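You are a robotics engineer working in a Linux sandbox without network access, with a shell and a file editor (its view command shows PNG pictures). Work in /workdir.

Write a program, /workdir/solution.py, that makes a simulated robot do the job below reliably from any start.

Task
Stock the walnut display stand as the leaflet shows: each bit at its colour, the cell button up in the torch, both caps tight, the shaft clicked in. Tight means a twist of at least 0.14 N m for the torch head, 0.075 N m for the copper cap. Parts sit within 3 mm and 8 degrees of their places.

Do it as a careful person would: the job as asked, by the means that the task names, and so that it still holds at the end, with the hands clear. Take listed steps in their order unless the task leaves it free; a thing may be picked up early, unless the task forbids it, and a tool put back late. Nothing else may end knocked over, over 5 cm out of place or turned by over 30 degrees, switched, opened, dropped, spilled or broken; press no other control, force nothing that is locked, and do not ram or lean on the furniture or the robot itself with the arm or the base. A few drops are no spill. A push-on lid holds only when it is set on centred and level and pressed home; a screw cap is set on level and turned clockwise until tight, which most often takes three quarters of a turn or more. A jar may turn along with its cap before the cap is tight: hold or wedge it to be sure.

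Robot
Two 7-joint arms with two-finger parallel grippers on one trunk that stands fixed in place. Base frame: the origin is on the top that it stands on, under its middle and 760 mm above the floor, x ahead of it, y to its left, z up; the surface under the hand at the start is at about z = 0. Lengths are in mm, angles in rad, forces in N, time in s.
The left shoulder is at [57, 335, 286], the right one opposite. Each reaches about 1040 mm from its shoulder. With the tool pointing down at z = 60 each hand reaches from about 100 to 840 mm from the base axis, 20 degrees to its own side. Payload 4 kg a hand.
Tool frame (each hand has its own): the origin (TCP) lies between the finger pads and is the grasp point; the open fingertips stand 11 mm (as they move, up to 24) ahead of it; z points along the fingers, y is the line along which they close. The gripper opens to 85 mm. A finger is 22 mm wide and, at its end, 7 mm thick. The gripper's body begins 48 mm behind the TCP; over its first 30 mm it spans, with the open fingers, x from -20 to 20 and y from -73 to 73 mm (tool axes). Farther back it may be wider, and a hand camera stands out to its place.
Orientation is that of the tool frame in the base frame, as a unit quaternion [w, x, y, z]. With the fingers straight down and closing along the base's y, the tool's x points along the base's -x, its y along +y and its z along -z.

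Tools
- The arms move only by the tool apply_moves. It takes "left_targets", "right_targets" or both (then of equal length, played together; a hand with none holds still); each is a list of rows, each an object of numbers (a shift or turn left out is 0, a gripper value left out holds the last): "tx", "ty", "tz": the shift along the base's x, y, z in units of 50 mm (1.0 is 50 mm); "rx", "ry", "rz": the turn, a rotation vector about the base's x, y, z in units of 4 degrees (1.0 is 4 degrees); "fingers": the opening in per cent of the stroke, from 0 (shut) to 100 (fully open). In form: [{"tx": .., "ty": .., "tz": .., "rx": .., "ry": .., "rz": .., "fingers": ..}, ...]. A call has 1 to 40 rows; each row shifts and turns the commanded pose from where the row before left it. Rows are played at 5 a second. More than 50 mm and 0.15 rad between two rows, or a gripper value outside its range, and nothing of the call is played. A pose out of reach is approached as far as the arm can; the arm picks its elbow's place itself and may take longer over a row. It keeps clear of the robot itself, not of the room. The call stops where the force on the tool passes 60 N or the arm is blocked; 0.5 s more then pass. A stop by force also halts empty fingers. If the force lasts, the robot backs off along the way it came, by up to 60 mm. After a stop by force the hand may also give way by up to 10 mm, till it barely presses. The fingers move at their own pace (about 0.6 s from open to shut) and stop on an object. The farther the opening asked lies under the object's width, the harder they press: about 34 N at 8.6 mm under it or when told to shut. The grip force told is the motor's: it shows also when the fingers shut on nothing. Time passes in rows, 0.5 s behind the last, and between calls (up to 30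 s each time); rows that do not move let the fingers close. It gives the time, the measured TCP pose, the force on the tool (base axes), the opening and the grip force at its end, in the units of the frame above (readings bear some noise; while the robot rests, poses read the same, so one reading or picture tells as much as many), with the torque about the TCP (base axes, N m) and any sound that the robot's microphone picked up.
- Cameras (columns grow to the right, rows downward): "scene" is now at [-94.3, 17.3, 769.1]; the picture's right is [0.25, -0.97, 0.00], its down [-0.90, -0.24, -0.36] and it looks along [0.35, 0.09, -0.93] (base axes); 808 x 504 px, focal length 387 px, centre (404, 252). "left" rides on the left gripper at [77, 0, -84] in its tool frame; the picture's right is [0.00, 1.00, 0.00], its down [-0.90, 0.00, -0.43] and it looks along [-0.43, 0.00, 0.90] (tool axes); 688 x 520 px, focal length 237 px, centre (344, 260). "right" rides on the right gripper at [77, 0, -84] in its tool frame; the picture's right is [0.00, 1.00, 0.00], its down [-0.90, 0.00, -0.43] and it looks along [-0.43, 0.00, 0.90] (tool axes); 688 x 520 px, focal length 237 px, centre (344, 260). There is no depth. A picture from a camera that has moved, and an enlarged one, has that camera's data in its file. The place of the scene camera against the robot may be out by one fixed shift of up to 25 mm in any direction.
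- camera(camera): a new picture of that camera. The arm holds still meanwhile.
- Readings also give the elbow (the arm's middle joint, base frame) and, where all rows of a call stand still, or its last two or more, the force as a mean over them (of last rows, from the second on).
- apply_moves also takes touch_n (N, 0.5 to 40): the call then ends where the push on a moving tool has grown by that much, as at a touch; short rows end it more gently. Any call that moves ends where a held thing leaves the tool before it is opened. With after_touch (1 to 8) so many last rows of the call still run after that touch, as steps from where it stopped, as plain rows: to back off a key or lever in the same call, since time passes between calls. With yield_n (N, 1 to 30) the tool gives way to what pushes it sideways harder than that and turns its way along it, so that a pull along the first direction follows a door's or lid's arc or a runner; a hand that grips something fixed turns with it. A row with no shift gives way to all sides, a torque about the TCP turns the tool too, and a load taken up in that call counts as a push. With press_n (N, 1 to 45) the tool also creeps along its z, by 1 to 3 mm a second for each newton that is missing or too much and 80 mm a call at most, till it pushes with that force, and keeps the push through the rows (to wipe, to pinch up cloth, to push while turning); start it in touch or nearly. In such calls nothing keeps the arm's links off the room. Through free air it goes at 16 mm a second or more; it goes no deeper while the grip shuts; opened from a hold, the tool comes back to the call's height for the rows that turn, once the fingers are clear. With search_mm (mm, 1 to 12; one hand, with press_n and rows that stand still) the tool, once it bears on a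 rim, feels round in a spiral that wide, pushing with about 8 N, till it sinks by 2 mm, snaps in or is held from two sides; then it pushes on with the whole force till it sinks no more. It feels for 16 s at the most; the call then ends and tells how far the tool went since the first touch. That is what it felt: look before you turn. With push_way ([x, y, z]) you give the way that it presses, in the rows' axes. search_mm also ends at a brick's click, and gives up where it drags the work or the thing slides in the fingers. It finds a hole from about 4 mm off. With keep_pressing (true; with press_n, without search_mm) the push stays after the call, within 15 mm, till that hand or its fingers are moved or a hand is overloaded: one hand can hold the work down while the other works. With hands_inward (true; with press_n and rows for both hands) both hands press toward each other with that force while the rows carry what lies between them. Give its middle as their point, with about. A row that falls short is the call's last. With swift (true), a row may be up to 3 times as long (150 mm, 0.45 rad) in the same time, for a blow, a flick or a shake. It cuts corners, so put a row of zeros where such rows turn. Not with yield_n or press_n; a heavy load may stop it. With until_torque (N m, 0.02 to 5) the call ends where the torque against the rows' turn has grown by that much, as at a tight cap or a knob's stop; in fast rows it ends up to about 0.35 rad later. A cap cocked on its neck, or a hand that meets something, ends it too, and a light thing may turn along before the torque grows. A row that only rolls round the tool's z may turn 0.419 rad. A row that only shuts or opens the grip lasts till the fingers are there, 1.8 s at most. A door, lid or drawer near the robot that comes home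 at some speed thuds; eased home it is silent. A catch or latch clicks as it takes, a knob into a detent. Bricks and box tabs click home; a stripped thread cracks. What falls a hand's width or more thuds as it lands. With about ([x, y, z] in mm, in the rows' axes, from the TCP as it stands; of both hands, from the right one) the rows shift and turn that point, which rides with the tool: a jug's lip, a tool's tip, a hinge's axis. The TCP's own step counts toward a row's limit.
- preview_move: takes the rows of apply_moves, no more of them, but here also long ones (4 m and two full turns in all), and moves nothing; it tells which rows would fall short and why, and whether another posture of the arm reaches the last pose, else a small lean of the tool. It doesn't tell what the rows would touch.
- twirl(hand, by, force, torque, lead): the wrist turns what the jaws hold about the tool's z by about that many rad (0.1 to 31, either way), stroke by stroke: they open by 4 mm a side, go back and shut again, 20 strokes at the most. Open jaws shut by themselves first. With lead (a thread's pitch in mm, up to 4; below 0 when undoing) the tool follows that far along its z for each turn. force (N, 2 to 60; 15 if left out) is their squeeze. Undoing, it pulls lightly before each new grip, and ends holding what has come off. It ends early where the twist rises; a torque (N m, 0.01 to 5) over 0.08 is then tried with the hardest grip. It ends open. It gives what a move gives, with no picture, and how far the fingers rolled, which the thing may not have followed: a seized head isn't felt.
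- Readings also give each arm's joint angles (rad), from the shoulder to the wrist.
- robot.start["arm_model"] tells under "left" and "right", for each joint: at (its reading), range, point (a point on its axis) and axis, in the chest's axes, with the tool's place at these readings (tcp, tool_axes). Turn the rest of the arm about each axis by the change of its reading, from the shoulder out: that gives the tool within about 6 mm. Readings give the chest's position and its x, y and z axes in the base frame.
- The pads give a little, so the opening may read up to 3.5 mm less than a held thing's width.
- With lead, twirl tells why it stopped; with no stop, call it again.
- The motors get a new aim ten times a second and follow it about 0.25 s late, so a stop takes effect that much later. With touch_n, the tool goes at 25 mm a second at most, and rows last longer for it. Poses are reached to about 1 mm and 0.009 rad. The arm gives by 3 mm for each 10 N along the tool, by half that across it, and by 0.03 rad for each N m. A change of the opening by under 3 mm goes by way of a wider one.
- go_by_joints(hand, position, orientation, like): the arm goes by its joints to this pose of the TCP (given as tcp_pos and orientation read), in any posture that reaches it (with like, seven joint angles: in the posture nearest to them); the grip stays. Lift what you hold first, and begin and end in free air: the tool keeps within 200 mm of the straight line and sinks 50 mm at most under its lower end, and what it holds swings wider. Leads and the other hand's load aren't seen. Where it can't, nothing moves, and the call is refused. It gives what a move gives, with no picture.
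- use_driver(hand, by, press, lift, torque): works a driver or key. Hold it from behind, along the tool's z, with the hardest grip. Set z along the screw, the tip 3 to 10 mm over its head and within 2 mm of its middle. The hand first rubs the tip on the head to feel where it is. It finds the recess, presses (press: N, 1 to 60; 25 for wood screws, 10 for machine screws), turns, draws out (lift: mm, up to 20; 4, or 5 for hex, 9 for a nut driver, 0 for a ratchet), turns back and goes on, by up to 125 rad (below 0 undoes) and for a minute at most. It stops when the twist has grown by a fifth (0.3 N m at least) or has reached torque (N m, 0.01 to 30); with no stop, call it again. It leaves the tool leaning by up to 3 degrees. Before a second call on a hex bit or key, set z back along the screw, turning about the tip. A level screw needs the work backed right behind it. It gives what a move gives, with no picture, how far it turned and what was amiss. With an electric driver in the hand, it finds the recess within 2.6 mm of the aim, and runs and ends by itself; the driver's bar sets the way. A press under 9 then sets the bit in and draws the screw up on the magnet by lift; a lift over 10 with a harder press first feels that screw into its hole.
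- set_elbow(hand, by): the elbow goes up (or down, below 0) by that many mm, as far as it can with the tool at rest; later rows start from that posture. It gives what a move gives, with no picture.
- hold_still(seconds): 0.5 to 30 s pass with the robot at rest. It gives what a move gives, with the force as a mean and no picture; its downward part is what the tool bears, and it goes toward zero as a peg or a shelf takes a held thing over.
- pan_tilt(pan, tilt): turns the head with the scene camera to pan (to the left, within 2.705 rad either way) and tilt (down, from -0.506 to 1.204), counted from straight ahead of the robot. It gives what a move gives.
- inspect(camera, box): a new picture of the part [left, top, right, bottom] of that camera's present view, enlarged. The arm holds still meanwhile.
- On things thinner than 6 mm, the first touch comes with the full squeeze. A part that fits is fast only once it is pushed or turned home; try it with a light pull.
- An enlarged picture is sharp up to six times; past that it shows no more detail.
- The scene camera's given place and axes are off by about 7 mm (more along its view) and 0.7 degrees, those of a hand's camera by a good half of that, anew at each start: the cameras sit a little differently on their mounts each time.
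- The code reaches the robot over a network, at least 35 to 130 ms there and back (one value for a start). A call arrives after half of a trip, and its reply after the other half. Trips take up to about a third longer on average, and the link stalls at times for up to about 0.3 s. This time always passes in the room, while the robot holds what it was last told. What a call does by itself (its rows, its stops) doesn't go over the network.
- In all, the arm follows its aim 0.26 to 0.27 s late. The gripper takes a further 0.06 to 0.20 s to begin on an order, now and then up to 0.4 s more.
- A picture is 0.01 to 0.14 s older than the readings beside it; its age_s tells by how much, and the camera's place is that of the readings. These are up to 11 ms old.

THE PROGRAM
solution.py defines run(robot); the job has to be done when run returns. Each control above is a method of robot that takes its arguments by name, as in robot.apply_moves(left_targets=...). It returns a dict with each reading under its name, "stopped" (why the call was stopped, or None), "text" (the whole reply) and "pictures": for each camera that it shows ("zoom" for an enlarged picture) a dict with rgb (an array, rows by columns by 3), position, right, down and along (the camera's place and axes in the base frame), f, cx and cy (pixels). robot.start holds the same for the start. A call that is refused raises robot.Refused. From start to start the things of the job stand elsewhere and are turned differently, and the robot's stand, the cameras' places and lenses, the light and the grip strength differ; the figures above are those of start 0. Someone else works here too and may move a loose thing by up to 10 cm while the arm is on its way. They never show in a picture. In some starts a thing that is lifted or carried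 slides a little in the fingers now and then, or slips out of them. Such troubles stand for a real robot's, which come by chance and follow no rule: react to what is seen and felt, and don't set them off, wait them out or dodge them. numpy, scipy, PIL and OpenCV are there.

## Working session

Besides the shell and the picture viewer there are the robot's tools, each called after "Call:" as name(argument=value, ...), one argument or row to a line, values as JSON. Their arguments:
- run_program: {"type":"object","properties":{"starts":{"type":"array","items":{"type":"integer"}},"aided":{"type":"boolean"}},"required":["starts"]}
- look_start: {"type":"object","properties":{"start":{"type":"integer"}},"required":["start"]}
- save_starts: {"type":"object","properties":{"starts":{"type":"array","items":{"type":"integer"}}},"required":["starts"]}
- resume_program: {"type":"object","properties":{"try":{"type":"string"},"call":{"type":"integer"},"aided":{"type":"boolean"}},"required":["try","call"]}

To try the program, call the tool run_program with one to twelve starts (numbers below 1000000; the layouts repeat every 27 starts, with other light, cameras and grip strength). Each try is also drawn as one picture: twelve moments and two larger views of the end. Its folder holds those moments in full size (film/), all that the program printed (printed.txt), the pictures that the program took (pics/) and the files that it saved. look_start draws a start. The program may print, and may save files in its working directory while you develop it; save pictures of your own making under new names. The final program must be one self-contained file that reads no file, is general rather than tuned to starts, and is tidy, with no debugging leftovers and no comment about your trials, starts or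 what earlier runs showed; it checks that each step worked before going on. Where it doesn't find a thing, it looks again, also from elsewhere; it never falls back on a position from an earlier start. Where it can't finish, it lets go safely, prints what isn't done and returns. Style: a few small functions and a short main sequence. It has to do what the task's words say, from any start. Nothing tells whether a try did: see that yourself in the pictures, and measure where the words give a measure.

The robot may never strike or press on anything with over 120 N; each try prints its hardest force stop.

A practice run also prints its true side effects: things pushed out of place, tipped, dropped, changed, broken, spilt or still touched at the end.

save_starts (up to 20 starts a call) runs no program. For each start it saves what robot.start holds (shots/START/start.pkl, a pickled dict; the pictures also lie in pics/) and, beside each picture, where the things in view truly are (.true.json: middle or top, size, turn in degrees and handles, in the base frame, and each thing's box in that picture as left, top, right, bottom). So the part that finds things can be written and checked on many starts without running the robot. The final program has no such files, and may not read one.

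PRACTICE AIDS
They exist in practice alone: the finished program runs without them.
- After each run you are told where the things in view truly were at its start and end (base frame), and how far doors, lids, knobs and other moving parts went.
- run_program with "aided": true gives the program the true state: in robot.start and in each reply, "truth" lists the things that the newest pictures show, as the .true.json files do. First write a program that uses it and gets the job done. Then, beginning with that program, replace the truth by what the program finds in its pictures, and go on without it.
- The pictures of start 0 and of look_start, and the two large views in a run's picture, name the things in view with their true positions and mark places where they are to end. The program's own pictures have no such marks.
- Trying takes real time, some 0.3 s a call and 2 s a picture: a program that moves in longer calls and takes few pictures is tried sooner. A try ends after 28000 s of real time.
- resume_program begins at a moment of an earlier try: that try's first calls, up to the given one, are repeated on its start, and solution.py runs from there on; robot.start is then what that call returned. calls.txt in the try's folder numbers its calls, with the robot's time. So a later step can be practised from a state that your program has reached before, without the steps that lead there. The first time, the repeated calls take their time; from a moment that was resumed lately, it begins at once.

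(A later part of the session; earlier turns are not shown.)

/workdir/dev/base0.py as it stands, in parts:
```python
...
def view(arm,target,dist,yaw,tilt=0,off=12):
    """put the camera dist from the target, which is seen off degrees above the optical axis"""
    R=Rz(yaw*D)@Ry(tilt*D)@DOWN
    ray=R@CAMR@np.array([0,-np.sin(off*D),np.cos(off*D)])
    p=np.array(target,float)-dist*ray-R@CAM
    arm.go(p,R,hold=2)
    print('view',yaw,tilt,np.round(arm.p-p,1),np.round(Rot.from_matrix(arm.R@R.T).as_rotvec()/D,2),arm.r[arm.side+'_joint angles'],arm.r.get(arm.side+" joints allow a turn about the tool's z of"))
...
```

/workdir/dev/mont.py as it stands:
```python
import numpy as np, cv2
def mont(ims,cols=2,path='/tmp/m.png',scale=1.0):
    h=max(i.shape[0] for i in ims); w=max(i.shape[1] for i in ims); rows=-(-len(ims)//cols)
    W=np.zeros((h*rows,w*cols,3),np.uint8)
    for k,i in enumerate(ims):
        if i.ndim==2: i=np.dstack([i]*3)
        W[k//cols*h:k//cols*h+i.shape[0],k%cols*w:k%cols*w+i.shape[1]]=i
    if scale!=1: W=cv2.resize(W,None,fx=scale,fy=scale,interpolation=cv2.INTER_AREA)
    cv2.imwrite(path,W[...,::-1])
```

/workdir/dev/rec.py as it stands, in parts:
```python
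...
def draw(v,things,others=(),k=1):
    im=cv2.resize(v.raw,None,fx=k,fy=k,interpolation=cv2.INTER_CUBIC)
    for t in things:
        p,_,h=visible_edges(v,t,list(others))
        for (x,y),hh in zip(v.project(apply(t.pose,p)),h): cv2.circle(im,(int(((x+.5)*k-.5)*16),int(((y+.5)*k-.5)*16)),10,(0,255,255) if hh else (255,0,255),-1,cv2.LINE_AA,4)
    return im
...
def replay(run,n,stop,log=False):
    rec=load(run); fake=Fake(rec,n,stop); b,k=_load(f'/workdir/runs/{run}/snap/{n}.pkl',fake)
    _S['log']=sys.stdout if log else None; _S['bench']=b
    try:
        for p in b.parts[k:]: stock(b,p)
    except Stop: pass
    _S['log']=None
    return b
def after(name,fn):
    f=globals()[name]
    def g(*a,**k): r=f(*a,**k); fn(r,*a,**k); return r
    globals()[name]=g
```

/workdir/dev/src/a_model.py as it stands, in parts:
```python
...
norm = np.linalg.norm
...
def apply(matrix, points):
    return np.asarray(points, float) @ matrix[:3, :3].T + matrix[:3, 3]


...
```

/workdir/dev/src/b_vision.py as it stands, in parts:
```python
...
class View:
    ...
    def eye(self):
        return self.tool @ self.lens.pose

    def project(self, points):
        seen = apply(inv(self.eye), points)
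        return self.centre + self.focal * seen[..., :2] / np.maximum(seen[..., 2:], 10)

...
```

```bash
cd /workdir/dev; ./lh 019_start20 | cut -c1-170 | grep -v 'fit_load\|support \[' | head -190
```

```text
[ 45 95.5] calibrate True (193.9,151.4,0.0 y-92.5 t0.0) [-0.64 -1.28 -3.05][-0.01 0.47 0.1 ] [-0.68 -1.77 1.01][ 0.01 0.39 -0.16]
[ 45 95.5] --- survey torch barrel
[ 45 95.5] find_board beige tray 0.47 (223.2,-104.9,0.0 y-89.9 t0.0)
[ 45 95.5] find_board grey tray 0.41 (223.0,375.1,0.0 y-89.9 t0.0)
[ 45 95.5] find_board leaflet 0.19 (617.2,148.6,0.0 y-89.9 t0.0)
[ 45 95.5] sightings copper capsule [[134,-232,26],[211,-232,9],[635,231,63]]
[ 45 95.5] sightings cell [[388,-108,32]]
[ 64 161.9] examine copper capsule 0.57 sup 0.54 views 2 (134.9,-231.1,0.2 y129.5 t0.2) TRUE off [ 0.02 -0.12 -0.3 ] tilt 0 yaw -170.0
[ 64 161.9] examine copper capsule 0.40 sup 0.31 views 3 (181.2,-232.5,5.6 z>3 t89.0 r13) TRUE off [ 71.69 -0.28 -19.9 ] tilt 0 yaw -170.0
[ 64 161.9] examine cell 0.63 sup 0.62 views 5 (388.0,-108.0,1.1 y-132.6 t0.2) TRUE off [-0.09 0.99 -0.13] tilt 0 yaw 11.0
[ 64 161.9] settle cell None (387.9,-108.0,0.0 y-132.6 t0.0) TRUE off [-0.09 0.99 -1.25] tilt 0 yaw 11.0
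[ 64 161.9] settle copper capsule None (135.0,-231.1,0.0 y129.5 t0.0) TRUE off [ 0.02 -0.12 -0.5 ] tilt 0 yaw -170.0
[ 64 161.9] PRINT Not seen so far: leaflet
[ 78 227.1] find_board leaflet 0.37 (330.7,150.7,0.0 y-90.0 t0.0)
[ 78 227.1] ===== torch barrel
[ 83 246.8] plan_move torch barrel right cost 3.6 pick(279.3,-54.8,62.0 y30.1 t180.0) put(226.4,252.1,67.0 y27.5 t180.0) span 24.0 to stand drop 0
[ 91 260.3] FORCED DROP
[ 93 265.1] PRINT torch barrel: the torch barrel slipped out of the fingers
[ 93 265.1] --- survey torch barrel
[106 284.3] sightings torch barrel [[218,242,44],[270,-47,21]]
[119 311.0] examine torch barrel 0.52 sup 0.60 views 2 (232.6,209.8,46.0 z>114 t91.0 r90) TRUE off [0.14 0.26 1.36] tilt 90 yaw -156.0
[119 311.0] examine torch barrel 0.28 sup 0.26 views 5 (293.6,-108.7,20.7 z>90 t87.8 r-142) TRUE off [ 75.26 -315.22 -21.93] tilt 90 yaw -156.0
[119 311.0] settle torch barrel None (232.6,209.8,44.0 z>114 t90.0 r90) TRUE off [0.14 0.26 0. ] tilt 90 yaw -156.0
[122 346.4] plan_move torch barrel right cost 26.0 pick(218.1,242.3,58.8 y-66.0 t180.0) put(450.0,-135.0,26.8 y120.0 t180.0) span 27.7 to None drop 0
[124 350.0] refit torch barrel 0.56 (231.8,210.6,44.0 z>114 t90.0 r90) TRUE off [-0.62 0.98 0. ] tilt 90 yaw -156.0
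[131 365.4] insert torch barrel True off [-1.27 0.62 0.76] depth 0
[134 368.4] refit torch barrel 0.58 (429.9,-102.0,12.0 z>-60 t90.0 r90) TRUE off [-0.08 0.43 0. ] tilt 90 yaw 30.0
[136 368.4] plan_move torch barrel right cost 14.8 pick(458.1,-149.9,28.0 z>120 t145.0 r0) put(218.2,238.6,65.6 z>58 t125.0 r180) span 27.7 to stand drop 0
[138 371.0] refit torch barrel 0.56 (429.7,-102.4,12.0 z>-59 t90.0 r90) TRUE off [-0.25 0.01 0. ] tilt 90 yaw 30.0
[144 386.3] REFUSED go_by_joints it found no way there; nothing moved
[145 387.3] REFUSED go_by_joints it found no way there; nothing moved
[148 395.3] insert torch barrel True off [-1.22 -0.51 0.31] depth 0
[150 398.5] PRINT torch barrel: the right hand cannot get there
[152 398.5] plan_move torch barrel right cost 16.4 pick(458.0,-150.3,28.0 z>121 t145.0 r0) put(234.2,237.9,65.6 z>118 t125.0 r180) span 27.7 to stand drop 0
[156 406.1] refit torch barrel 0.54 (428.9,-103.5,12.0 z>-59 t90.0 r90) TRUE off [1.09 0.03 0. ] tilt 90 yaw 31.0
[165 424.0] insert torch barrel True off [-0.29 0.56 -0.06] depth 22
[168 427.8] refit torch barrel 0.44 (226.8,251.0,10.0 y-152.6 t0.0) TRUE off [-0.17 -0.98 -0.5 ] tilt 0 yaw -92.0
[168 427.8] ===== driver handle
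[173 439.4] plan_move driver handle left cost 7.1 pick(286.7,409.2,60.2 z>-150 t165.0 r180) put(228.3,196.7,65.2 z>147 t165.0 r180) span 21.0 to stand drop 0
[188 465.3] insert driver handle True off [-0.89 -0.2 0.04] depth 22
[191 467.8] refit driver handle 0.58 (224.0,199.6,10.0 y-152.8 t0.0) TRUE off [ 0.99 -0.38 -0.5 ] tilt 0 yaw -153.0
[191 467.8] ===== copper capsule
[193 467.8] plan_move copper capsule left cost 5.5 pick(139.9,-230.3,55.3 z>-171 t165.0 r180) put(226.7,147.3,65.3 z>148 t165.0 r180) span 17.0 to stand drop 0
[195 471.7] refit copper capsule 0.53 (135.3,-231.1,0.0 y130.1 t0.0) TRUE off [ 0.34 -0.12 -0.5 ] tilt 0 yaw -170.0
[203 485.8] insert copper capsule True off [-0.41 -0.01 -0.2 ] depth 22
[206 488.9] refit copper capsule 0.43 (221.6,150.2,10.0 y86.8 t0.0) TRUE off [ 0.6 0.22 -0.5 ] tilt 0 yaw 148.0
[206 488.9] ===== cell
[208 488.9] plan_move cell left cost 5.6 pick(381.9,-114.5,73.6 z>47 t152.0 r-0) put(233.6,247.5,109.6 z>147 t152.0 r0) span 18.0 to torch barrel drop 20
[210 495.2] refit cell 0.70 (387.8,-108.2,0.0 y-133.2 t0.0) TRUE off [-0.23 0.78 -1.25] tilt 0 yaw 11.0
[214 500.7] FORCED DROP
[216 506.0] PRINT cell: the cell slipped out of the fingers
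[216 506.0] --- survey cell
[229 526.5] sightings cell [[165,133,41],[154,383,28],[259,-44,20]]
[245 562.8] examine cell 0.50 sup 0.54 views 3 (189.7,153.1,42.9 z>-141 t90.4 r-129) TRUE off [-0.06 0.25 1.71] tilt 90 yaw -51.0
[245 562.8] examine cell 0.36 sup 0.48 views 2 (148.7,437.2,16.6 z>-90 t88.5 r-22) TRUE off [-16.43 272.47 -23.51] tilt 90 yaw -51.0
[245 562.8] examine cell 0.29 sup 0.17 views 5 (290.0,-44.0,20.0 z>179 t89.0 r74) TRUE off [ 93.31 -176.46 -20.42] tilt 90 yaw -51.0
[245 562.8] settle cell None (189.7,153.1,40.9 z>-141 t90.0 r-129) TRUE off [-0.06 0.25 -0.06] tilt 90 yaw -51.0
[248 597.5] plan_move cell right cost 22.1 pick(164.9,133.2,58.0 y-141.2 t180.0) put(75.0,135.0,26.0 y-51.4 t180.0) span 17.9 to None drop 0
[250 602.0] refit cell 0.55 (189.3,152.9,40.9 z>-141 t90.0 r-129) TRUE off [-0.45 0.04 -0.06] tilt 90 yaw -51.0
[257 614.3] insert cell True off [-0.21 -0.81 1.11] depth 0
[260 618.1] refit cell 0.54 (57.1,159.6,8.9 z>-51 t90.0 r-129) TRUE off [ 0.92 -0.16 -0.06] tilt 90 yaw 39.0
[263 624.7] plan_move cell left cost 12.2 pick(99.1,107.1,28.4 z>129 t155.0 r-180) put(223.5,233.3,103.2 z>81 t115.0 r0) span 17.9 to torch barrel drop 20
[265 630.7] refit cell 0.60 (57.3,159.3,8.9 z>-51 t90.0 r-129) TRUE off [ 1.07 -0.48 -0.06] tilt 90 yaw 39.0
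[269 638.1] PRINT cell: the cell was missed by the fingers
[269 638.1] --- survey cell
[283 662.3] sightings cell [[96,128,38],[77,134,9],[296,-64,35]]
[295 692.9] examine cell 0.32 sup 0.25 views 5 (297.8,-37.5,19.1 z>-90 t89.2 r150) TRUE off [ 221.77 -204.26 10.5 ] tilt 90 yaw 39.0
[295 692.9] PRINT Not seen so far: cell
[295 692.9] sightings cell [[76,136,9],[80,168,75]]
[302 731.7] PRINT Not seen so far: cell
[316 786.0] sightings cell [[76,136,9]]
[335 873.5] examine cell 0.62 sup 0.54 views 3 (56.9,160.8,9.2 z>-52 t90.3 r161) TRUE off [0.69 0.98 0.03] tilt 90 yaw 39.0
[335 873.5] settle cell None (56.9,160.8,9.0 z>-52 t90.0 r161) TRUE off [ 0.69 0.98 -0.03] tilt 90 yaw 39.0
[338 884.0] plan_move cell left cost 12.2 pick(100.1,106.5,27.9 z>128 t145.0 r-0) put(239.5,266.1,105.4 z>-133 t125.0 r180) span 17.9 to torch barrel drop 20
[340 888.3] refit cell 0.69 (57.0,160.4,9.0 z>-51 t90.0 r161) TRUE off [ 0.74 0.52 -0.03] tilt 90 yaw 39.0
[346 898.5] refit torch barrel 0.42 (227.0,252.1,10.0 y-152.1 t0.0) TRUE off [-0.03 0.14 -0.5 ] tilt 0 yaw -92.0
[348 903.3] insert cell True off [-0.53 0.29 -1.56] depth 45
[351 905.9] ===== copper cap
[353 905.9] plan_move copper cap left cost 4.6 pick(215.0,-111.0,48.2 z>45 t165.0 r0) put(225.4,146.6,87.5 z>132 t165.0 r0) span 20.0 to copper capsule drop 0
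[363 923.5] refit copper capsule 0.48 (221.8,149.8,10.0 y87.9 t0.0) TRUE off [ 0.83 -0.24 -0.5 ] tilt 0 yaw 147.0
[366 926.5] refit copper capsule 0.52 (221.6,150.2,10.0 y87.4 t0.0) TRUE off [ 0.56 0.21 -0.5 ] tilt 0 yaw 147.0
[369 928.8] refit copper capsule 0.51 (221.8,150.0,10.0 y87.5 t0.0) TRUE off [ 0.8 -0.04 -0.5 ] tilt 0 yaw 147.0
[372 931.1] refit copper capsule 0.56 (221.8,149.8,10.0 y87.6 t0.0) TRUE off [ 0.8 -0.15 -0.5 ] tilt 0 yaw 147.0
[374 933.5] insert copper cap True off [ 0.95 -0.58 0.5 ] depth 2.7
[377 936.6] refit copper cap 0.58 (221.2,151.3,58.3 y-2.4 t0.0)
[382 1014.4] r twirl 0 {'by': 24,'torque': 0.12} [221.4,150.3,84.7] F [0.9,0.4,-0.2] o 30.6 j7 1.8 fingers rolled: 7.679 | strokes: 7
[383 1079.4] r twirl 0 {'by': 24,'torque': 0.12} [221.6,150.4,83.4] F [-0.2,-0.8,-0.2] o 29.7 j7 1.8 fingers rolled: 7.33 | strokes: 7
[386 1082.2] refit copper cap 0.55 (222.0,149.7,55.2 y-2.8 t0.0)
[386 1082.2] PRINT copper cap: the copper cap is not tight
[387 1084.4] REFUSED go_by_joints it found no way there; nothing moved
[391 1142.5] r twirl 0 {'by': 24,'torque': 0.12} [221.8,150.4,82.6] F [0.6,-0.4,-0.3] o 29.9 j7 2.4 fingers rolled: 4.067 | strokes: 6 | stopped: the twist at the wrist r
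[394 1145.4] refit copper cap 0.54 (222.2,150.1,54.4 y-3.6 t0.0)
[394 1145.4] ===== torch head
[396 1145.4] plan_move torch head right cost 4.7 pick(222.8,-59.5,49.6 y59.7 t180.0) put(226.1,251.8,109.0 y43.1 t180.0) span 30.0 to torch barrel drop 0
[397 1150.4] REFUSED go_by_joints it found no way there; nothing moved
[408 1171.5] refit torch barrel 0.52 (226.9,251.6,10.0 y-152.6 t0.0) TRUE off [-0.09 -0.35 -0.5 ] tilt 0 yaw -92.0
[410 1174.5] insert torch head True off [0.08 1.15 0.54] depth 2.6
[413 1177.4] refit torch head 0.61 (225.6,251.3,78.4 y-107.6 t0.0)
[417 1247.9] r twirl 0 {'by': 24,'torque': 0.21} [226.6,252.8,107.5] F [-0.4,-0.6,0.2] o 44.5 j7 -2.9 fingers rolled: 17.104 | strokes: 6
[418 1272.7] r twirl 0 {'by': 24,'torque': 0.21} [226.6,251.8,106.8] F [-0.8,0.6,1.1] o 44.5 j7 -0.9 fingers rolled: 1.658 | strokes: 3 | stopped: the twist at the wrist 
[421 1275.5] refit torch head 0.65 (227.4,252.6,75.2 y-107.5 t0.0)
[421 1275.5] ===== extension shaft
[424 1282.6] plan_move extension shaft left cost 5.3 pick(287.8,344.4,69.4 z>180 t165.0 r180) put(227.5,199.3,137.9 z>177 t165.0 r180) span 12.0 to driver handle drop 0
[432 1302.0] FORCED DROP
[434 1304.6] PRINT extension shaft: the extension shaft slipped out of the fingers
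[434 1304.6] --- survey extension shaft
[448 1325.5] sightings extension shaft [[284,345,40],[278,-548,6],[150,413,36]]
[463 1361.6] examine extension shaft 0.47 sup 0.48 views 3 (283.7,344.3,5.8 y148.0 t0.3)
[463 1361.6] examine extension shaft 0.27 sup 0.25 views 3 (295.7,-543.3,6.8 z>-1 t89.8 r173)
[463 1361.6] examine extension shaft 0.32 sup 0.39 views 2 (144.3,438.3,13.8 z>-88 t83.1 r17)
[463 1361.6] settle extension shaft grey tray (283.4,344.7,5.0 y-90.2 t0.0)
[466 1376.7] plan_move extension shaft left cost 4.0 pick(287.7,344.7,69.4 z>180 t165.0 r180) put(228.0,199.6,137.9 z>177 t165.0 r180) span 12.0 to driver handle drop 0
[474 1388.1] refit driver handle 0.50 (224.2,199.5,10.0 y-152.3 t0.0) TRUE off [ 0.19 -0.51 -0.5 ] tilt 0 yaw -152.0
[477 1393.8] insert extension shaft True off [ 0.73 -0.48 -0.43] depth 13.5
[480 1396.4] refit extension shaft 0.39 (224.5,200.2,73.5 y-90.3 t0.0)
[480 1396.4] ===== pen
[482 1396.4] plan_move pen left cost 2.6 pick(267.8,-129.2,97.4 z>150 t165.0 r180) put(223.2,100.0,102.4 z>148 t165.0 r180) span 11.0 to stand drop 0
[488 1408.2] FORCED DROP
[490 1412.7] PRINT pen: the pen slipped out of the fingers
[490 1412.7] --- survey pen
[502 1430.6] sightings pen [[200,127,37],[182,558,32]]
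[511 1455.6] examine pen 0.54 sup 0.60 views 3 (226.3,71.9,38.6 z>114 t90.4 r-148) TRUE off [ 0.89 -0.83 0.19] tilt 90 yaw -156.0
[511 1455.6] settle pen None (226.3,71.9,37.5 z>114 t90.0 r-148) TRUE off [ 0.89 -0.83 -0.5 ] tilt 90 yaw -156.0
[514 1476.0] plan_move pen left cost 52.4 pick(209.2,110.0,56.0 z>114 t124.0 r-180) put(329.3,-389.9,24.0 z>-122 t124.0 r-180) span 11.0 to None drop 0
[516 1479.3] refit pen 0.70 (227.0,70.4,37.5 z>114 t90.0 r-148) TRUE off [ 1.49 -2.33 -0.5 ] tilt 90 yaw -156.0
[525 1498.8] insert pen True off [ 1.14 -1.92 -0.14] depth 0
[528 1501.9] refit pen 0.73 (352.8,-356.1,5.5 z>-122 t90.0 r-148) TRUE off [1.51 2.24 0.5 ] tilt 90 yaw -32.0
[531 1509.5] plan_move pen right cost 18.9 pick(328.3,-395.7,27.5 z>58 t145.0 r180) put(198.1,104.0,56.5 z>-4 t125.0 r0) span 11.0 to stand drop 0
[533 1512.4] refit pen 0.70 (352.3,-357.8,5.5 z>-122 t90.0 r-148) TRUE off [0.91 0.69 0.5 ] tilt 90 yaw -32.0
[546 1543.5] insert pen True off [ 0.33 -0.37 -1.08] depth 22
[549 1547.0] refit pen 0.76 (220.8,101.9,10.0 y-153.1 t0.0) TRUE off [ 0.77 -0.09 -0.5 ] tilt 0 yaw 143.0
[549 1547.0] ===== pry bar
[551 1547.0] plan_move pry bar right cost 1.8 pick(284.7,-151.1,77.5 z>-90 t165.0 r0) put(217.9,54.3,82.5 z>-93 t165.0 r0) span 6.0 to stand drop 0
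[561 1564.5] insert pry bar True off [ 0.34 -0.03 0.34] depth 22
[564 1567.0] refit pry bar 0.27 (219.8,49.7,10.0 y-93.2 t0.0) TRUE off [ 4.82 -1.3 0. ] tilt 3 yaw -92.0
[564 1567.0] ===== bit rail
[567 1574.8] plan_move bit rail left cost 23.7 pick(160.7,390.1,54.3 z>-90 t138.0 r180) put(387.9,437.4,35.3 z>-150 t138.0 r180) span 20.0 to None drop 0
[580 1602.2] insert bit rail True off [ 0.56 0.24 -0. ] depth 0
[583 1605.3] refit bit rail 0.57 (375.3,430.0,0.0 y-150.0 t0.0) TRUE off [ 0.25 -0. 0. ] tilt 0 yaw -150.0
[585 1605.3] plan_move bit rail left cost 13.5 pick(380.2,432.9,36.2 z>-150 t165.0 r180) put(380.0,432.9,36.2 z>-150 t165.0 r180) span 20.0 to None drop 0
[587 1612.2] refit bit rail 0.64 (375.5,430.0,0.0 y-149.8 t0.0) TRUE off [0.49 0.05 0. ] tilt 0 yaw -150.0
[594 1622.0] insert bit rail True off [ 0.19 0. -0.1 ] depth 0
[597 1624.8] refit bit rail 0.60 (375.0,430.0,0.0 y-150.2 t0.0) TRUE off [0.03 0.04 0. ] tilt 0 yaw -150.0
[599 1624.8] plan_move bit rail left cost 13.5 pick(380.0,432.9,36.2 z>-150 t165.0 r180) put(380.0,432.9,36.2 z>-150 t165.0 r180) span 20.0 to None drop 0
[601 1631.6] refit bit rail 0.62 (375.1,430.1,0.0 y-150.2 t0.0) TRUE off [0.11 0.05 0. ] tilt 0 yaw -150.0
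[608 1641.7] insert bit rail True off [ 0.22 -0.01 -0.08] depth 0
[611 1644.8] refit bit rail 0.57 (375.5,430.1,0.0 y-150.1 t0.0) TRUE off [0.51 0.14 0. ] tilt 0 yaw -150.0
[613 1644.8] plan_move bit rail left cost 13.5 pick(380.5,433.0,36.2 z>-150 t165.0 r180) put(380.0,432.9,36.2 z>-150 t165.0 r180) span 20.0 to None drop 0
[615 1650.8] refit bit rail 0.64 (375.6,430.2,0.0 y-150.2 t0.0) TRUE off [0.58 0.22 0. ] tilt 0 yaw -150.0
[622 1660.4] insert bit rail True off [-0.56 0.08 0.04] depth 0
[625 1663.7] refit bit rail 0.59 (374.4,430.0,0.0 y-150.3 t0.0) TRUE off [ 0.43 -0.03 0. ] tilt 0 yaw -150.0
[627 1663.7] plan_move bit rail left cost 13.5 pick(379.4,432.8,36.2 z>-150 t165.0 r180) put(380.0,432.9,36.2 z>-150 t165.0 r180) span 20.0 to None drop 0
[629 1670.0] refit bit rail 0.66 (374.6,430.6,0.0 y-150.2 t0.0) TRUE off [0.61 0.61 0. ] tilt 0 yaw -150.0
[636 1679.9] insert bit rail True off [-0.23 0.41 0.1 ] depth 0
[639 1682.9] refit bit rail 0.59 (374.3,430.0,0.0 y-150.2 t0.0) TRUE off [0.32 0. 0. ] tilt 0 yaw -150.0
[641 1682.9] plan_move bit rail left cost 13.5 pick(379.3,432.9,36.2 z>-150 t165.0 r180) put(380.0,432.9,36.2 z>-150 t165.0 r180) span 20.0 to None drop 0
[643 1689.1] refit bit rail 0.64 (374.5,430.1,0.0 y-150.2 t0.0) TRUE off [0.51 0.12 0. ] tilt 0 yaw -150.0
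[650 1698.6] insert bit rail True off [-0.73 -0.2 0.1 ] depth 0
[653 1701.3] refit bit rail 0.61 (374.2,429.8,0.0 y-150.1 t0.0) TRUE off [ 0.24 -0.21 0. ] tilt 0 yaw -150.0
[655 1701.3] plan_move bit rail left cost 13.5 pick(379.2,432.7,36.2 z>-150 t165.0 r180) put(380.0,432.9,36.2 z>-150 t165.0 r180) span 20.0 to None drop 0
[657 1707.7] refit bit rail 0.61 (374.4,429.9,0.0 y-150.1 t0.0) TRUE off [ 0.38 -0.11 0. ] tilt 0 yaw -150.0
[664 1717.6] insert bit rail True off [-0.46 0.05 0.13] depth 0
[667 1720.8] refit bit rail 0.60 (374.6,430.1,0.0 y-150.1 t0.0) TRUE off [-0.39 0.14 0. ] tilt 0 yaw -150.0
[669 1720.8] plan_move bit rail left cost 13.5 pick(379.6,433.0,36.2 z>-150 t165.0 r180) put(380.0,432.9,36.2 z>-150 t165.0 r180) span 20.0 to None drop 0
[671 1727.8] refit bit rail 0.62 (374.9,430.0,0.0 y-150.1 t0.0) TRUE off [-0.12 0.01 0. ] tilt 0 yaw -150.0
[678 1737.8] insert bit rail True off [0.31 0.09 0.08] depth 0
[681 1740.7] refit bit rail 0.60 (375.0,430.4,0.0 y-149.9 t0.0) TRUE off [0.01 0.38 0. ] tilt 0 yaw -150.0
[683 1740.7] plan_move bit rail left cost 13.5 pick(380.0,433.3,36.2 z>-150 t165.0 r180) put(380.0,432.9,36.2 z>-150 t165.0 r180) span 20.0 to None drop 0
[685 1746.7] refit bit rail 0.63 (375.4,430.4,0.0 y-149.9 t0.0) TRUE off [0.36 0.4 0. ] tilt 0 yaw -150.0
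[692 1756.2] insert bit rail True off [-0.15 -1.04 0.22] depth 0
[695 1759.0] refit bit rail 0.57 (374.2,428.9,0.0 y-150.0 t0.0) TRUE off [ 0.17 -0.07 0. ] tilt 0 yaw -150.0
[695 1759.0] ===== compass
[698 1764.1] plan_move compass right cost 5.6 pick(165.2,-65.8,53.2 z>-75 t165.0 r0) put(163.6,110.2,60.2 z>-77 t165.0 r0) span 44.0 to stand drop 0
[707 1783.7] REFUSED go_by_joints it found no way there; nothing moved
[711 1789.4] insert compass True off [-0.02 0.45 0.2 ] depth 6
[714 1792.5] refit compass 0.53 (164.2,105.7,26.0 y-92.9 t0.0) TRUE off [-0.79 0.66 -0.5 ] tilt 0 yaw -92.0
[714 1792.5] ===== token
[715 1794.0] REFUSED go_by_joints it found no way there; nothing moved
[718 1798.0] plan_move token left cost 4.0 pick(164.2,-147.3,55.5 z>90 t165.0 r-0) put(162.0,44.5,72.5 z>88 t165.0 r-0) span 4.0 to stand drop 0
[725 1809.4] REFUSED go_by_joints it found no way there; nothing moved
[729 1815.2] insert token True off [ 0.3 -0.25 0.17] depth 10
[732 1817.9] refit token 0.69 (160.0,48.8,40.0 z>-2 t90.0 r0) TRUE off [ 0.05 -0.23 0. ] tilt 9 yaw -92.0
[735 1828.4] PRINT Not done: bit rail,red bit,orange bit,yellow bit,green bit,blue bit,white bit
[735 1828.4] real 4093 cpu 450
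```

```bash
cd /workdir/dev; for r in 019_start0 019_start5 019_start6; do grep -n '===== cell\|===== copper cap$' ../runs/$r/log.txt; done; ./lg 019_start20 263 270;  ./lg 019_start20 377 392 | cut -c1-330
```

```text
302:[279  650.5] ===== cell
482:[433  906.6] ===== copper cap
187:[165  368.6] ===== cell
336:[285  595.5] ===== copper cap
176:[146  347.9] ===== cell
195:[161  371.7] ===== copper cap
[263 624.7] plan_move cell left cost 12.2 pick(99.1,107.1,28.4 z>129 t155.0 r-180) put(223.5,233.3,103.2 z>81 t115.0 r0) span 17.9 to torch barrel drop 20
[264 630.7] l 26 [101.7,106.2,128.7] F [0.4,1.0,0.1] o 47.0 j7 3.1 
[265 630.7] refit cell 0.60 (57.3,159.3,8.9 z>-51 t90.0 r-129) TRUE off [ 1.07 -0.48 -0.06] tilt 90 yaw 39.0
[265 630.7] support ['cell'] 0.60
[266 633.0] l 6 [96.5,106.9,52.4] F [0.3,-0.6,0.3] o 27.3 j7 3.1 
[267 634.2] l 5 {'touch_n': 4} [98.0,106.7,43.4] F [-0.5,0.3,0.4] o 27.3 j7 3.1 left hand out of reach,approached as far as the arm can: row 3 (row 3: joint 3,7 at its end (1 is at the shoulder); short by 7.0 mm and 0.017 rad)
[268 635.5] l 1 [98.0,106.8,43.4] F [0.2,-0.1,0.6] o 31.2 j7 3.1 
[269 638.1] l 6 [96.6,104.7,128.5] F [0.0,0.0,0.5] o 31.2 j7 3.1 
[269 638.1] PRINT cell: the cell was missed by the fingers
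[269 638.1] --- survey cell
[270 640.2] l 7 [98.0,106.6,391.3] F [-0.4,-0.4,0.2] o 31.2 j7 2.9 
[377 936.6] refit copper cap 0.58 (221.2,151.3,58.3 y-2.4 t0.0)
[378 941.1] l 11 [289.6,517.2,330.1] F [1.3,0.3,0.4] o 29.6 j7 1.2 
[379 945.7] r 19 [222.3,151.9,155.4] F [-0.3,-0.1,0.2] o 32.9 j7 2.0 
[380 947.6] r 3 [221.4,151.0,104.3] F [0.2,0.4,-0.4] o 32.9 j7 2.1 
[381 949.1] r 4 {'touch_n': 4} [220.2,151.1,85.8] F [-0.8,-0.6,-0.1] o 32.9 j7 2.1 
[382 1014.4] r twirl 0 {'by': 24,'torque': 0.12} [221.4,150.3,84.7] F [0.9,0.4,-0.2] o 30.6 j7 1.8 fingers rolled: 7.679 | strokes: 7
[383 1079.4] r twirl 0 {'by': 24,'torque': 0.12} [221.6,150.4,83.4] F [-0.2,-0.8,-0.2] o 29.7 j7 1.8 fingers rolled: 7.33 | strokes: 7
[384 1080.7] r 1 [221.6,150.4,83.4] F [0.6,0.3,0.0] o 32.8 j7 1.8 
[385 1082.2] r 5 [220.9,151.7,153.1] F [-0.8,0.9,-0.6] o 32.8 j7 1.7 
[386 1082.2] refit copper cap 0.55 (222.0,149.7,55.2 y-2.8 t0.0)
[386 1082.2] PRINT copper cap: the copper cap is not tight
[387 1084.4] r 2 [223.1,150.6,222.8] F [0.2,0.3,-0.1] o 32.8 j7 1.7 
[387 1084.4] REFUSED go_by_joints it found no way there; nothing moved
[388 1085.6] r 3 [223.7,149.6,152.0] F [0.7,-0.7,0.1] o 32.8 j7 1.4 
[389 1086.8] r 3 [220.3,149.2,101.9] F [0.1,-0.1,0.6] o 32.8 j7 1.5 
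[390 1088.2] r 4 {'touch_n': 4} [222.2,148.8,84.2] F [-0.4,0.0,-0.4] o 32.8 j7 1.5 
[391 1142.5] r twirl 0 {'by': 24,'torque': 0.12} [221.8,150.4,82.6] F [0.6,-0.4,-0.3] o 29.9 j7 2.4 fingers rolled: 4.067 | strokes: 6 | stopped: the twist at the wrist rose to the torque asked for
[392 1143.8] r 1 [221.8,150.4,82.6] F [-0.5,1.0,-0.3] o 34.0 j7 2.4 
```

```bash
cd /workdir/runs; for r in 017_start2{7,9} 017_start3{1,2,5} 019_start{0,5,6,20}; do echo $r; grep -B1 ' twirl ' $r/log.txt | grep -v '^--' | sed -E 's/F \[[^]]*\]//; s/ +/ /g; s/stopped: the twist at the wrist rose to the torque asked for/TIGHT/; s/fingers //' | cut -c1-150; done
```

```text
017_start27
[128 226.1] r apply 4 {'touch_n': 4} [276.4, 14.9, 85.6] o 32.8 j7 1.1 
[129 291.0] r twirl 0 {'by': 24, 'torque': 0.12} [276.1, 15.3, 81.9] o 30.9 j7 -3.1 rolled: 17.977 | strokes: 6
[130 313.9] r twirl 0 {'by': 24, 'torque': 0.12} [275.3, 14.9, 81.4] o 29.8 j7 -0.6 rolled: 0.716 | strokes: 2 | TIGHT
[151 341.6] r apply 6 {'touch_n': 4} [280.4, 117.4, 110.0] o 42.9 j7 1.0 
[152 407.1] r twirl 0 {'by': 24, 'torque': 0.21} [281.0, 117.1, 106.3] o 44.8 j7 -3.0 rolled: 17.453 | strokes: 6
[153 430.8] r twirl 0 {'by': 24, 'torque': 0.21} [280.6, 116.9, 106.1] o 44.2 j7 -1.7 rolled: 1.239 | strokes: 3 | TIGHT
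017_start29
[136 237.0] r apply 4 {'touch_n': 4} [232.4, 60.9, 86.1] o 33.2 j7 0.6 
[137 300.6] r twirl 0 {'by': 24, 'torque': 0.12} [232.3, 61.3, 82.3] o 30.6 j7 -3.0 rolled: 17.453 | strokes: 6
[138 323.4] r twirl 0 {'by': 24, 'torque': 0.12} [232.6, 60.4, 81.7] o 30.2 j7 -1.7 rolled: 1.239 | strokes: 3 | TIGHT
[161 355.6] r apply 6 {'touch_n': 4} [167.2, 141.0, 109.4] o 43.0 j7 0.5 
[162 420.5] r twirl 0 {'by': 24, 'torque': 0.21} [168.5, 140.0, 105.4] o 44.2 j7 -2.9 rolled: 17.104 | strokes: 6
[163 445.7] r twirl 0 {'by': 24, 'torque': 0.21} [168.9, 140.3, 105.7] o 43.9 j7 -1.0 rolled: 1.71 | strokes: 3 | TIGHT
017_start31
[144 249.2] r apply 4 {'touch_n': 4} [277.5, -76.8, 86.3] o 33.6 j7 0.8 
[145 313.3] r twirl 0 {'by': 24, 'torque': 0.12} [277.0, -77.3, 83.5] o 29.5 j7 -3.1 rolled: 17.977 | strokes: 6
[146 336.0] r twirl 0 {'by': 24, 'torque': 0.12} [276.4, -77.9, 83.6] o 29.9 j7 -0.6 rolled: 0.733 | strokes: 2 | TIGHT
017_start32
[127 215.6] r apply 4 {'touch_n': 4} [169.8, -25.7, 86.4] o 32.5 j7 0.5 
[128 279.8] r twirl 0 {'by': 24, 'torque': 0.12} [170.2, -24.7, 82.7] o 29.9 j7 -3.0 rolled: 17.802 | strokes: 6
[129 303.0] r twirl 0 {'by': 24, 'torque': 0.12} [170.0, -24.7, 82.4] o 29.9 j7 -0.7 rolled: 0.716 | strokes: 2 | TIGHT
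[162 337.4] r apply 6 {'touch_n': 4} [217.6, -115.3, 109.7] o 42.9 j7 1.3 
[163 405.2] r twirl 0 {'by': 24, 'torque': 0.21} [219.4, -114.2, 105.9] o 44.6 j7 -3.1 rolled: 17.977 | strokes: 6
[164 428.6] r twirl 0 {'by': 24, 'torque': 0.21} [218.9, -114.6, 105.9] o 44.8 j7 -0.5 rolled: 0.716 | strokes: 2 | TIGHT
017_start35
[144 223.1] r apply 4 {'touch_n': 4} [278.5, 44.0, 86.3] o 33.4 j7 1.0 
[145 287.3] r twirl 0 {'by': 24, 'torque': 0.12} [278.7, 44.6, 83.3] o 30.4 j7 -3.1 rolled: 17.802 | strokes: 6
[146 310.2] r twirl 0 {'by': 24, 'torque': 0.12} [278.3, 44.1, 83.2] o 29.6 j7 -1.7 rolled: 1.239 | strokes: 3 | TIGHT
[169 343.4] r apply 6 {'touch_n': 4} [287.4, 145.6, 108.9] o 43.6 j7 0.6 
[170 408.4] r twirl 0 {'by': 24, 'torque': 0.21} [286.4, 145.1, 105.1] o 44.5 j7 -3.0 rolled: 17.279 | strokes: 6
[171 432.3] r twirl 0 {'by': 24, 'torque': 0.21} [287.2, 145.4, 105.0] o 43.9 j7 -1.8 rolled: 1.344 | strokes: 3 | TIGHT
019_start0
[460 942.5] r apply 4 {'touch_n': 4} [275.7, 13.0, 86.3] o 32.8 j7 1.1 
[461 1007.2] r twirl 0 {'by': 24, 'torque': 0.12} [276.1, 15.8, 83.5] o 30.0 j7 -3.0 rolled: 17.802 | strokes: 6
[462 1030.9] r twirl 0 {'by': 24, 'torque': 0.12} [275.8, 15.7, 83.5] o 30.8 j7 -1.9 rolled: 1.239 | strokes: 3 | TIGHT
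[595 1352.9] l apply 6 {'touch_n': 4} [277.7, 114.1, 109.2] o 43.5 j7 -0.2 
[596 1417.7] l twirl 0 {'by': 24, 'torque': 0.21} [281.6, 117.1, 113.0] o 44.2 j7 3.1 rolled: 17.104 | strokes: 6
[597 1476.8] l twirl 0 {'by': 24, 'torque': 0.21} [282.2, 117.7, 113.3] o 44.2 j7 3.1 rolled: 12.566 | strokes: 5
[605 1503.8] l apply 6 {'touch_n': 4} [278.4, 113.9, 112.9] o 43.7 j7 -1.9 
[606 1569.2] l twirl 0 {'by': 24, 'torque': 0.21} [281.0, 115.9, 116.5] o 44.9 j7 3.0 rolled: 17.802 | strokes: 6
[607 1641.3] l twirl 0 {'by': 24, 'torque': 0.21} [281.9, 117.1, 118.9] o 44.9 j7 3.1 rolled: 15.708 | strokes: 6
[615 1669.7] l apply 6 {'touch_n': 4} [277.7, 113.1, 118.3] o 42.8 j7 -0.9 
[616 1734.8] l twirl 0 {'by': 24, 'torque': 0.21} [280.6, 116.9, 122.8] o 44.9 j7 3.0 rolled: 16.406 | strokes: 6
[617 1795.0] l twirl 0 {'by': 24, 'torque': 0.21} [281.5, 116.4, 122.6] o 44.9 j7 3.1 rolled: 12.566 | strokes: 5
[625 1820.6] l apply 6 {'touch_n': 4} [277.5, 113.5, 122.2] o 42.8 j7 -2.5 
[626 1886.2] l twirl 0 {'by': 24, 'torque': 0.21} [281.9, 115.7, 126.4] o 43.6 j7 2.5 rolled: 17.977 | strokes: 6
[627 1931.2] l twirl 0 {'by': 24, 'torque': 0.21} [278.3, 116.8, 130.8] o 0.0 j7 0.6 rolled: 6.807 | strokes: 3 | stopped: the grip shut on nothing
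019_start5
019_start6
[185 399.9] l apply 4 {'touch_n': 4} [286.4, 74.2, 86.4] o 32.8 j7 -1.0 
[186 463.2] l twirl 0 {'by': 24, 'torque': 0.12} [287.3, 72.8, 83.6] o 29.8 j7 3.0 rolled: 17.104 | strokes: 6
[187 487.9] l twirl 0 {'by': 24, 'torque': 0.12} [287.7, 74.0, 82.9] o 30.8 j7 1.2 rolled: 1.71 | strokes: 3 | TIGHT
[217 526.9] l apply 6 {'touch_n': 4} [302.3, 174.1, 109.1] o 42.8 j7 -0.6 
[218 592.8] l twirl 0 {'by': 24, 'torque': 0.21} [303.8, 175.4, 106.4] o 44.3 j7 3.1 rolled: 17.279 | strokes: 6
[219 616.6] l twirl 0 {'by': 24, 'torque': 0.21} [303.8, 175.0, 106.1] o 44.7 j7 1.9 rolled: 1.361 | strokes: 3 | TIGHT
019_start20
[381 949.1] r apply 4 {'touch_n': 4} [220.2, 151.1, 85.8] o 32.9 j7 2.1 
[382 1014.4] r twirl 0 {'by': 24, 'torque': 0.12} [221.4, 150.3, 84.7] o 30.6 j7 1.8 rolled: 7.679 | strokes: 7
[383 1079.4] r twirl 0 {'by': 24, 'torque': 0.12} [221.6, 150.4, 83.4] o 29.7 j7 1.8 rolled: 7.33 | strokes: 7
[390 1088.2] r apply 4 {'touch_n': 4} [222.2, 148.8, 84.2] o 32.8 j7 1.5 
[391 1142.5] r twirl 0 {'by': 24, 'torque': 0.12} [221.8, 150.4, 82.6] o 29.9 j7 2.4 rolled: 4.067 | strokes: 6 | TIGHT
[416 1183.2] r apply 6 {'touch_n': 4} [225.7, 251.6, 110.4] o 43.0 j7 1.1 
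[417 1247.9] r twirl 0 {'by': 24, 'torque': 0.21} [226.6, 252.8, 107.5] o 44.5 j7 -2.9 rolled: 17.104 | strokes: 6
[418 1272.7] r twirl 0 {'by': 24, 'torque': 0.21} [226.6, 251.8, 106.8] o 44.5 j7 -0.9 rolled: 1.658 | strokes: 3 | TIGHT
```

```bash
cd /workdir/dev; W=200 ./lg 019_start0 279 304;  W=200 ./lg 019_start5 165 186; W=200 ./lg 019_start6 146 161
```

```text
[279 650.5] refit copper capsule 0.61 (276.3,14.0,10.0 y87.3 t0.0) TRUE off [ 0.28 -1.01 -0.5 ] tilt 0 yaw 147.0
[279 650.5] ===== cell
[281 650.5] plan_move cell right cost 2.9 pick(477.8,-236.2,71.3 y-167.9 t180.0) put(281.3,116.7,107.3 y-122.7 t180.0) span 18.0 to torch barrel drop 20
[282 656.4] r 18 [477.2,-236.2,140.0] F [0.2,0.5,0.2] o 47.0 j7 -0.0 
[283 656.4] refit cell 0.69 (477.3,-236.2,0.0 y162.3 t0.0) TRUE off [ 0.29 -0.25 -1.25] tilt 0 yaw 121.0
[283 656.4] support ['cell'] 0.69
[284 658.3] r 3 [477.5,-236.2,96.0] F [-1.2,-1.1,-0.1] o 26.9 j7 -0.0 
[285 659.9] r 5 {'touch_n': 4} [475.6,-236.6,72.0] F [-0.7,0.8,-0.9] o 26.9 j7 -0.0 
[286 661.2] r 1 [476.2,-236.3,72.6] F [0.3,-0.1,0.3] o 17.9 j7 -0.0 
[287 662.4] r 3 [476.2,-234.9,92.5] F [-0.4,0.8,-0.3] o 17.9 j7 -0.0 
[288 667.1] r 19 [280.2,115.4,174.1] F [0.9,0.8,-0.2] o 17.9 j7 -0.3 
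[289 667.1] slide stand 0.57 (248.6,16.6,0.0 y-92.9 t0.0)
[289 667.1] refit torch barrel 0.55 (281.6,116.4,10.0 y-33.1 t0.0) TRUE off [-0.38 -0.6 -0.5 ] tilt 0 yaw -153.0
[289 667.1] fit_load cell 0.64 moved [ 0.04 -0.09 -0.12] [0.15 0.36 0. ]
[289 667.1] take_aim (281.1,115.8,107.7 y-123.1 t179.6)
[290 669.0] r 3 [280.1,115.6,155.8] F [0.3,-0.3,-0.5] o 17.9 j7 -0.3 
[291 670.2] r 13 {'touch_n': 5} [280.0,116.0,153.2] F [0.0,-0.1,-0.2] o 17.9 j7 -0.3 @ 3: TOUCH
[292 670.2] refit torch barrel 0.55 (280.7,115.9,10.0 y-32.4 t0.0) TRUE off [-0.3 -1.1 -0.5] tilt 1 yaw -152.0
[292 670.2] fit_load cell 0.63 moved [ 0.04 -0.11 -0.13] [ 0.17 0.1 -0. ]
[292 670.2] take_aim (280.1,115.4,107.5 y-122.4 t179.4)
[293 671.5] r 1 [280.3,114.8,155.3] F [-0.4,0.1,-0.1] o 17.9 j7 -0.3 
[294 672.7] r 13 {'touch_n': 5} [280.6,115.0,153.4] F [-0.1,-0.4,-0.6] o 17.9 j7 -0.3 @ 3: TOUCH
[295 672.7] refit torch barrel 0.52 (281.7,116.7,10.0 y-32.3 t0.0) TRUE off [-0.32 -0.32 -0.5 ] tilt 0 yaw -152.0
[295 672.7] fit_load cell 0.63 moved [ 0.08 -0.01 -0.08] [ 0.04 0.08 -0. ]
[295 672.7] take_aim (281.1,116.2,107.5 y-122.3 t179.3)
[296 674.1] r 1 [280.9,116.3,155.1] F [0.3,0.1,0.0] o 17.9 j7 -0.3 
[297 675.4] r 13 {'touch_n': 5} [281.4,116.3,152.9] F [-0.8,0.4,-0.5] o 17.9 j7 -0.3 @ 3: TOUCH
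[298 675.4] refit torch barrel 0.53 (281.6,117.0,10.0 y-32.5 t0.0) TRUE off [-0.44 -0.01 -0.5 ] tilt 0 yaw -152.0
[298 675.4] fit_load cell 0.59 moved [0.32 0.15 0.13] [-0.14 0.21 0. ]
[298 675.4] take_aim (281.0,116.5,107.6 y-122.5 t179.2)
[299 676.6] r 1 [281.2,116.4,155.2] F [0.1,-0.8,0.1] o 17.9 j7 -0.3 
[300 677.8] r 13 {'touch_n': 5} [281.4,116.4,153.1] F [-0.8,-0.4,0.9] o 17.9 j7 -0.3 @ 3: TOUCH
[301 677.8] refit torch barrel 0.52 (281.6,116.8,10.0 y-32.4 t0.0) TRUE off [-0.4 -0.2 -0.5] tilt 0 yaw -153.0
[301 677.8] fit_load cell 0.60 moved [0.04 0.16 0.1 ] [-0.17 0.01 0. ]
[301 677.8] take_aim (281.0,116.2,107.7 y-122.4 t179.2)
[302 679.1] r 1 [282.5,116.6,156.1] F [-0.4,0.0,-0.6] o 17.9 j7 -0.3 
[303 680.3] r 13 {'touch_n': 5} [282.8,116.5,153.1] F [0.2,-0.3,0.3] o 17.9 j7 -0.3 @ 3: TOUCH
[304 681.1] r 1 [281.4,117.0,155.1] F [0.2,0.1,-0.8] o 17.9 j7 -0.3 
<run_path>.Mishap: the torch head is not tight
During handling of the above exception,another exception occurred:
RuntimeError: too many mishaps
[165 368.6] refit copper capsule 0.48 (171.4,-23.5,10.0 y118.8 t0.0) TRUE off [ 1.39 0.46 -0.5 ] tilt 0 yaw 119.0
[165 368.6] ===== cell
[167 368.6] plan_move cell right cost 2.6 pick(391.6,-256.6,73.3 z>121 t165.0 r0) put(223.9,-111.0,109.3 z>-152 t165.0 r0) span 18.0 to torch barrel drop 20
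[168 373.3] r 14 [392.8,-256.3,140.5] F [-0.3,0.1,0.5] o 47.6 j7 -0.9 
[169 373.3] refit cell 0.65 (388.2,-251.7,0.0 y174.6 t0.0) TRUE off [-0.81 0.28 -1.25] tilt 0 yaw 162.0
[169 373.3] support ['cell'] 0.65
[170 375.6] r 3 [390.4,-255.3,96.4] F [-0.1,0.3,-0.1] o 26.9 j7 -1.0 
[171 377.2] r 5 {'touch_n': 4} [390.2,-256.3,73.5] F [0.0,0.4,-0.4] o 26.9 j7 -1.0 
[172 378.5] r 1 [390.7,-256.3,73.7] F [0.1,-0.8,0.1] o 18.3 j7 -1.0 
[173 379.7] r 3 [389.8,-256.4,94.6] F [1.3,0.2,0.3] o 18.3 j7 -1.0 
[174 383.5] r 15 [224.7,-111.5,175.2] F [-0.1,0.7,-0.3] o 18.3 j7 -0.5 
[175 383.5] slide stand 0.56 (195.7,-11.0,0.0 y118.3 t0.0)
[175 383.5] refit torch barrel 0.50 (218.3,-114.6,10.0 y-121.4 t0.0) TRUE off [ 0.26 -0.57 -0.5 ] tilt 0 yaw -62.0
[175 383.5] fit_load cell 0.53 moved [-0.12 0.26 0.04] [-0.14 0.26 0.04]
[175 383.5] take_aim (223.0,-111.9,109.4 z>-152 t164.7 r-1)
[176 385.2] r 3 [223.1,-113.1,157.3] F [0.8,0.6,0.0] o 18.3 j7 -0.6 
[177 386.4] r 13 {'touch_n': 5} [223.8,-112.2,154.5] F [0.2,-0.3,-0.1] o 18.3 j7 -0.6 @ 3: TOUCH
[178 386.4] refit torch barrel 0.53 (217.9,-114.3,10.0 y-121.5 t0.0) TRUE off [-0.07 -0.31 -0.5 ] tilt 0 yaw -62.0
[178 386.4] fit_load cell 0.57 moved [ 0.64 0.17 -0.53] [-0.15 0.75 0.04]
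[178 386.4] take_aim (222.9,-111.6,109.0 z>-153 t164.0 r-1)
[179 387.6] r 1 [222.6,-111.5,156.7] F [-0.5,-0.3,-0.8] o 18.3 j7 -0.6 
[180 388.8] r 13 {'touch_n': 5} [222.1,-111.0,154.4] F [0.1,0.4,1.1] o 18.3 j7 -0.6 @ 3: TOUCH
[181 388.8] refit torch barrel 0.53 (218.3,-114.4,10.0 y-121.4 t0.0) TRUE off [-0.69 -0.38 -0.5 ] tilt 0 yaw -62.0
[181 388.8] fit_load cell 0.62 moved [ 0.48 -0.08 -0.31] [ 0.07 0.5 -0.02]
[181 388.8] take_aim (223.3,-111.6,108.8 z>-152 t163.5 r-1)
[182 390.0] r 1 [223.6,-112.1,156.2] F [-0.1,0.4,-0.7] o 18.3 j7 -0.5 
[183 391.2] r 13 {'touch_n': 5} [223.6,-111.9,154.0] F [-1.0,-0.6,1.3] o 18.3 j7 -0.6 @ 3: TOUCH
[184 391.2] refit torch barrel 0.54 (218.2,-114.6,10.0 y-121.4 t0.0) TRUE off [-0.81 -0.58 -0.5 ] tilt 0 yaw -61.0
[184 391.2] fit_load cell 0.62 moved [ 0.68 0.01 -0.29] [-0. 0.67 0. ]
[184 391.2] take_aim (223.3,-111.7,108.6 z>-152 t162.8 r-1)
[185 392.4] r 1 [223.2,-111.9,156.7] F [0.3,-0.8,-0.9] o 18.3 j7 -0.6 
[186 393.6] r 13 {'touch_n': 5} [222.5,-112.4,154.1] F [-0.1,0.0,0.9] o 18.3 j7 -0.6 @ 3: TOUCH
[146 347.9] refit copper capsule 0.44 (287.4,73.8,10.0 y80.6 t0.0) TRUE off [ 0.4 -0.23 -0.5 ] tilt 0 yaw 21.0
[146 347.9] ===== cell
[148 347.9] plan_move cell left cost 5.5 pick(433.2,-141.8,73.3 z>93 t165.0 r0) put(304.4,169.9,109.3 z>96 t165.0 r0) span 18.0 to torch barrel drop 20
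[149 353.6] l 18 [432.6,-141.2,145.2] F [0.5,-1.2,1.3] o 47.4 j7 0.3 
[150 353.6] refit cell 0.73 (432.8,-136.6,0.0 y69.4 t0.0) TRUE off [-0.17 0.4 -1.25] tilt 0 yaw 6.0
[150 353.6] support ['cell'] 0.73
[151 355.6] l 4 [433.5,-141.6,97.2] F [-0.4,-0.4,0.1] o 27.5 j7 0.1 
[152 357.2] l 5 {'touch_n': 4} [432.9,-141.4,72.6] F [0.1,0.3,-0.2] o 27.5 j7 0.1 
[153 358.2] l 1 [432.9,-141.6,73.8] F [-1.2,-0.3,-0.6] o 18.1 j7 0.1 
[154 359.4] l 3 [432.5,-141.8,93.1] F [0.1,0.9,-0.7] o 18.1 j7 0.1 
[155 363.6] l 17 [305.2,170.4,173.8] F [0.5,-0.4,0.3] o 18.1 j7 0.1 
[156 363.6] slide stand 0.69 (259.8,78.1,0.0 y-99.2 t0.0)
[156 363.6] refit torch barrel 0.53 (303.1,174.7,10.0 y20.9 t0.0) TRUE off [ 0.1 -0.32 -0.5 ] tilt 0 yaw -39.0
[156 363.6] fit_load cell 0.62 moved [-0.12 -0.32 0.14] [ 0.16 0.11 -0.04]
[156 363.6] take_aim (303.5,169.6,108.9 z>96 t164.9 r1)
[157 365.4] l 3 [304.4,169.8,156.7] F [0.3,-0.3,-1.5] o 18.1 j7 0.1 
[158 368.6] l 13 {'touch_n': 5} [303.9,170.2,106.0] F [-0.3,0.1,1.1] o 18.1 j7 -0.1 
[158 368.6] insert cell True off [ 0.4 0.58 -2.9 ] depth 45
[159 370.1] l 1 [303.9,170.3,106.0] F [-0.1,-0.9,-0.2] o 28.2 j7 -0.1 
[160 371.7] l 5 [304.4,170.1,177.1] F [0.9,-0.2,-0.2] o 28.2 j7 0.1 
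[161 371.7] ===== copper cap
<run_path>.Mishap: the orange bit was missed by the fingers
During handling of the above exception,another exception occurred:
RuntimeError: too many mishaps
```

```bash
cd /workdir/dev; cat > t12.py <<'E'
from rec import *
import rec as Rr
run=sys.argv[1]; a=int(sys.argv[2]); z=int(sys.argv[3])
ims=[]; data=[]
def fl(r,view,part,others,slip):
    hold=part.holder
    im=draw(view,[part,hold],others,k=1)
    m=apply(part.pose,[0,0,0]); x,y=view.project(m); s=view.focal/norm(view.eye[:3,3]-m); k=420/(s*45)
    raw=cv2.warpAffine(view.raw,np.float32([[k,0,210-x*k],[0,k,230-y*k]]),(420,420),flags=cv2.INTER_CUBIC)
    ov=cv2.warpAffine(draw(view,[part,hold],others,k=k),np.float32([[1,0,210-x*k],[0,1,230-y*k]]),(420,420))
    ims.append(np.vstack([raw,ov]))
Rr.after('fit_load',fl)
replay(run,a,z)
cv2.imwrite('/tmp/m.png',np.hstack(ims[:4])[...,::-1])
E
python3 t12.py 019_start0 279 299
```

```text
(no output)
```

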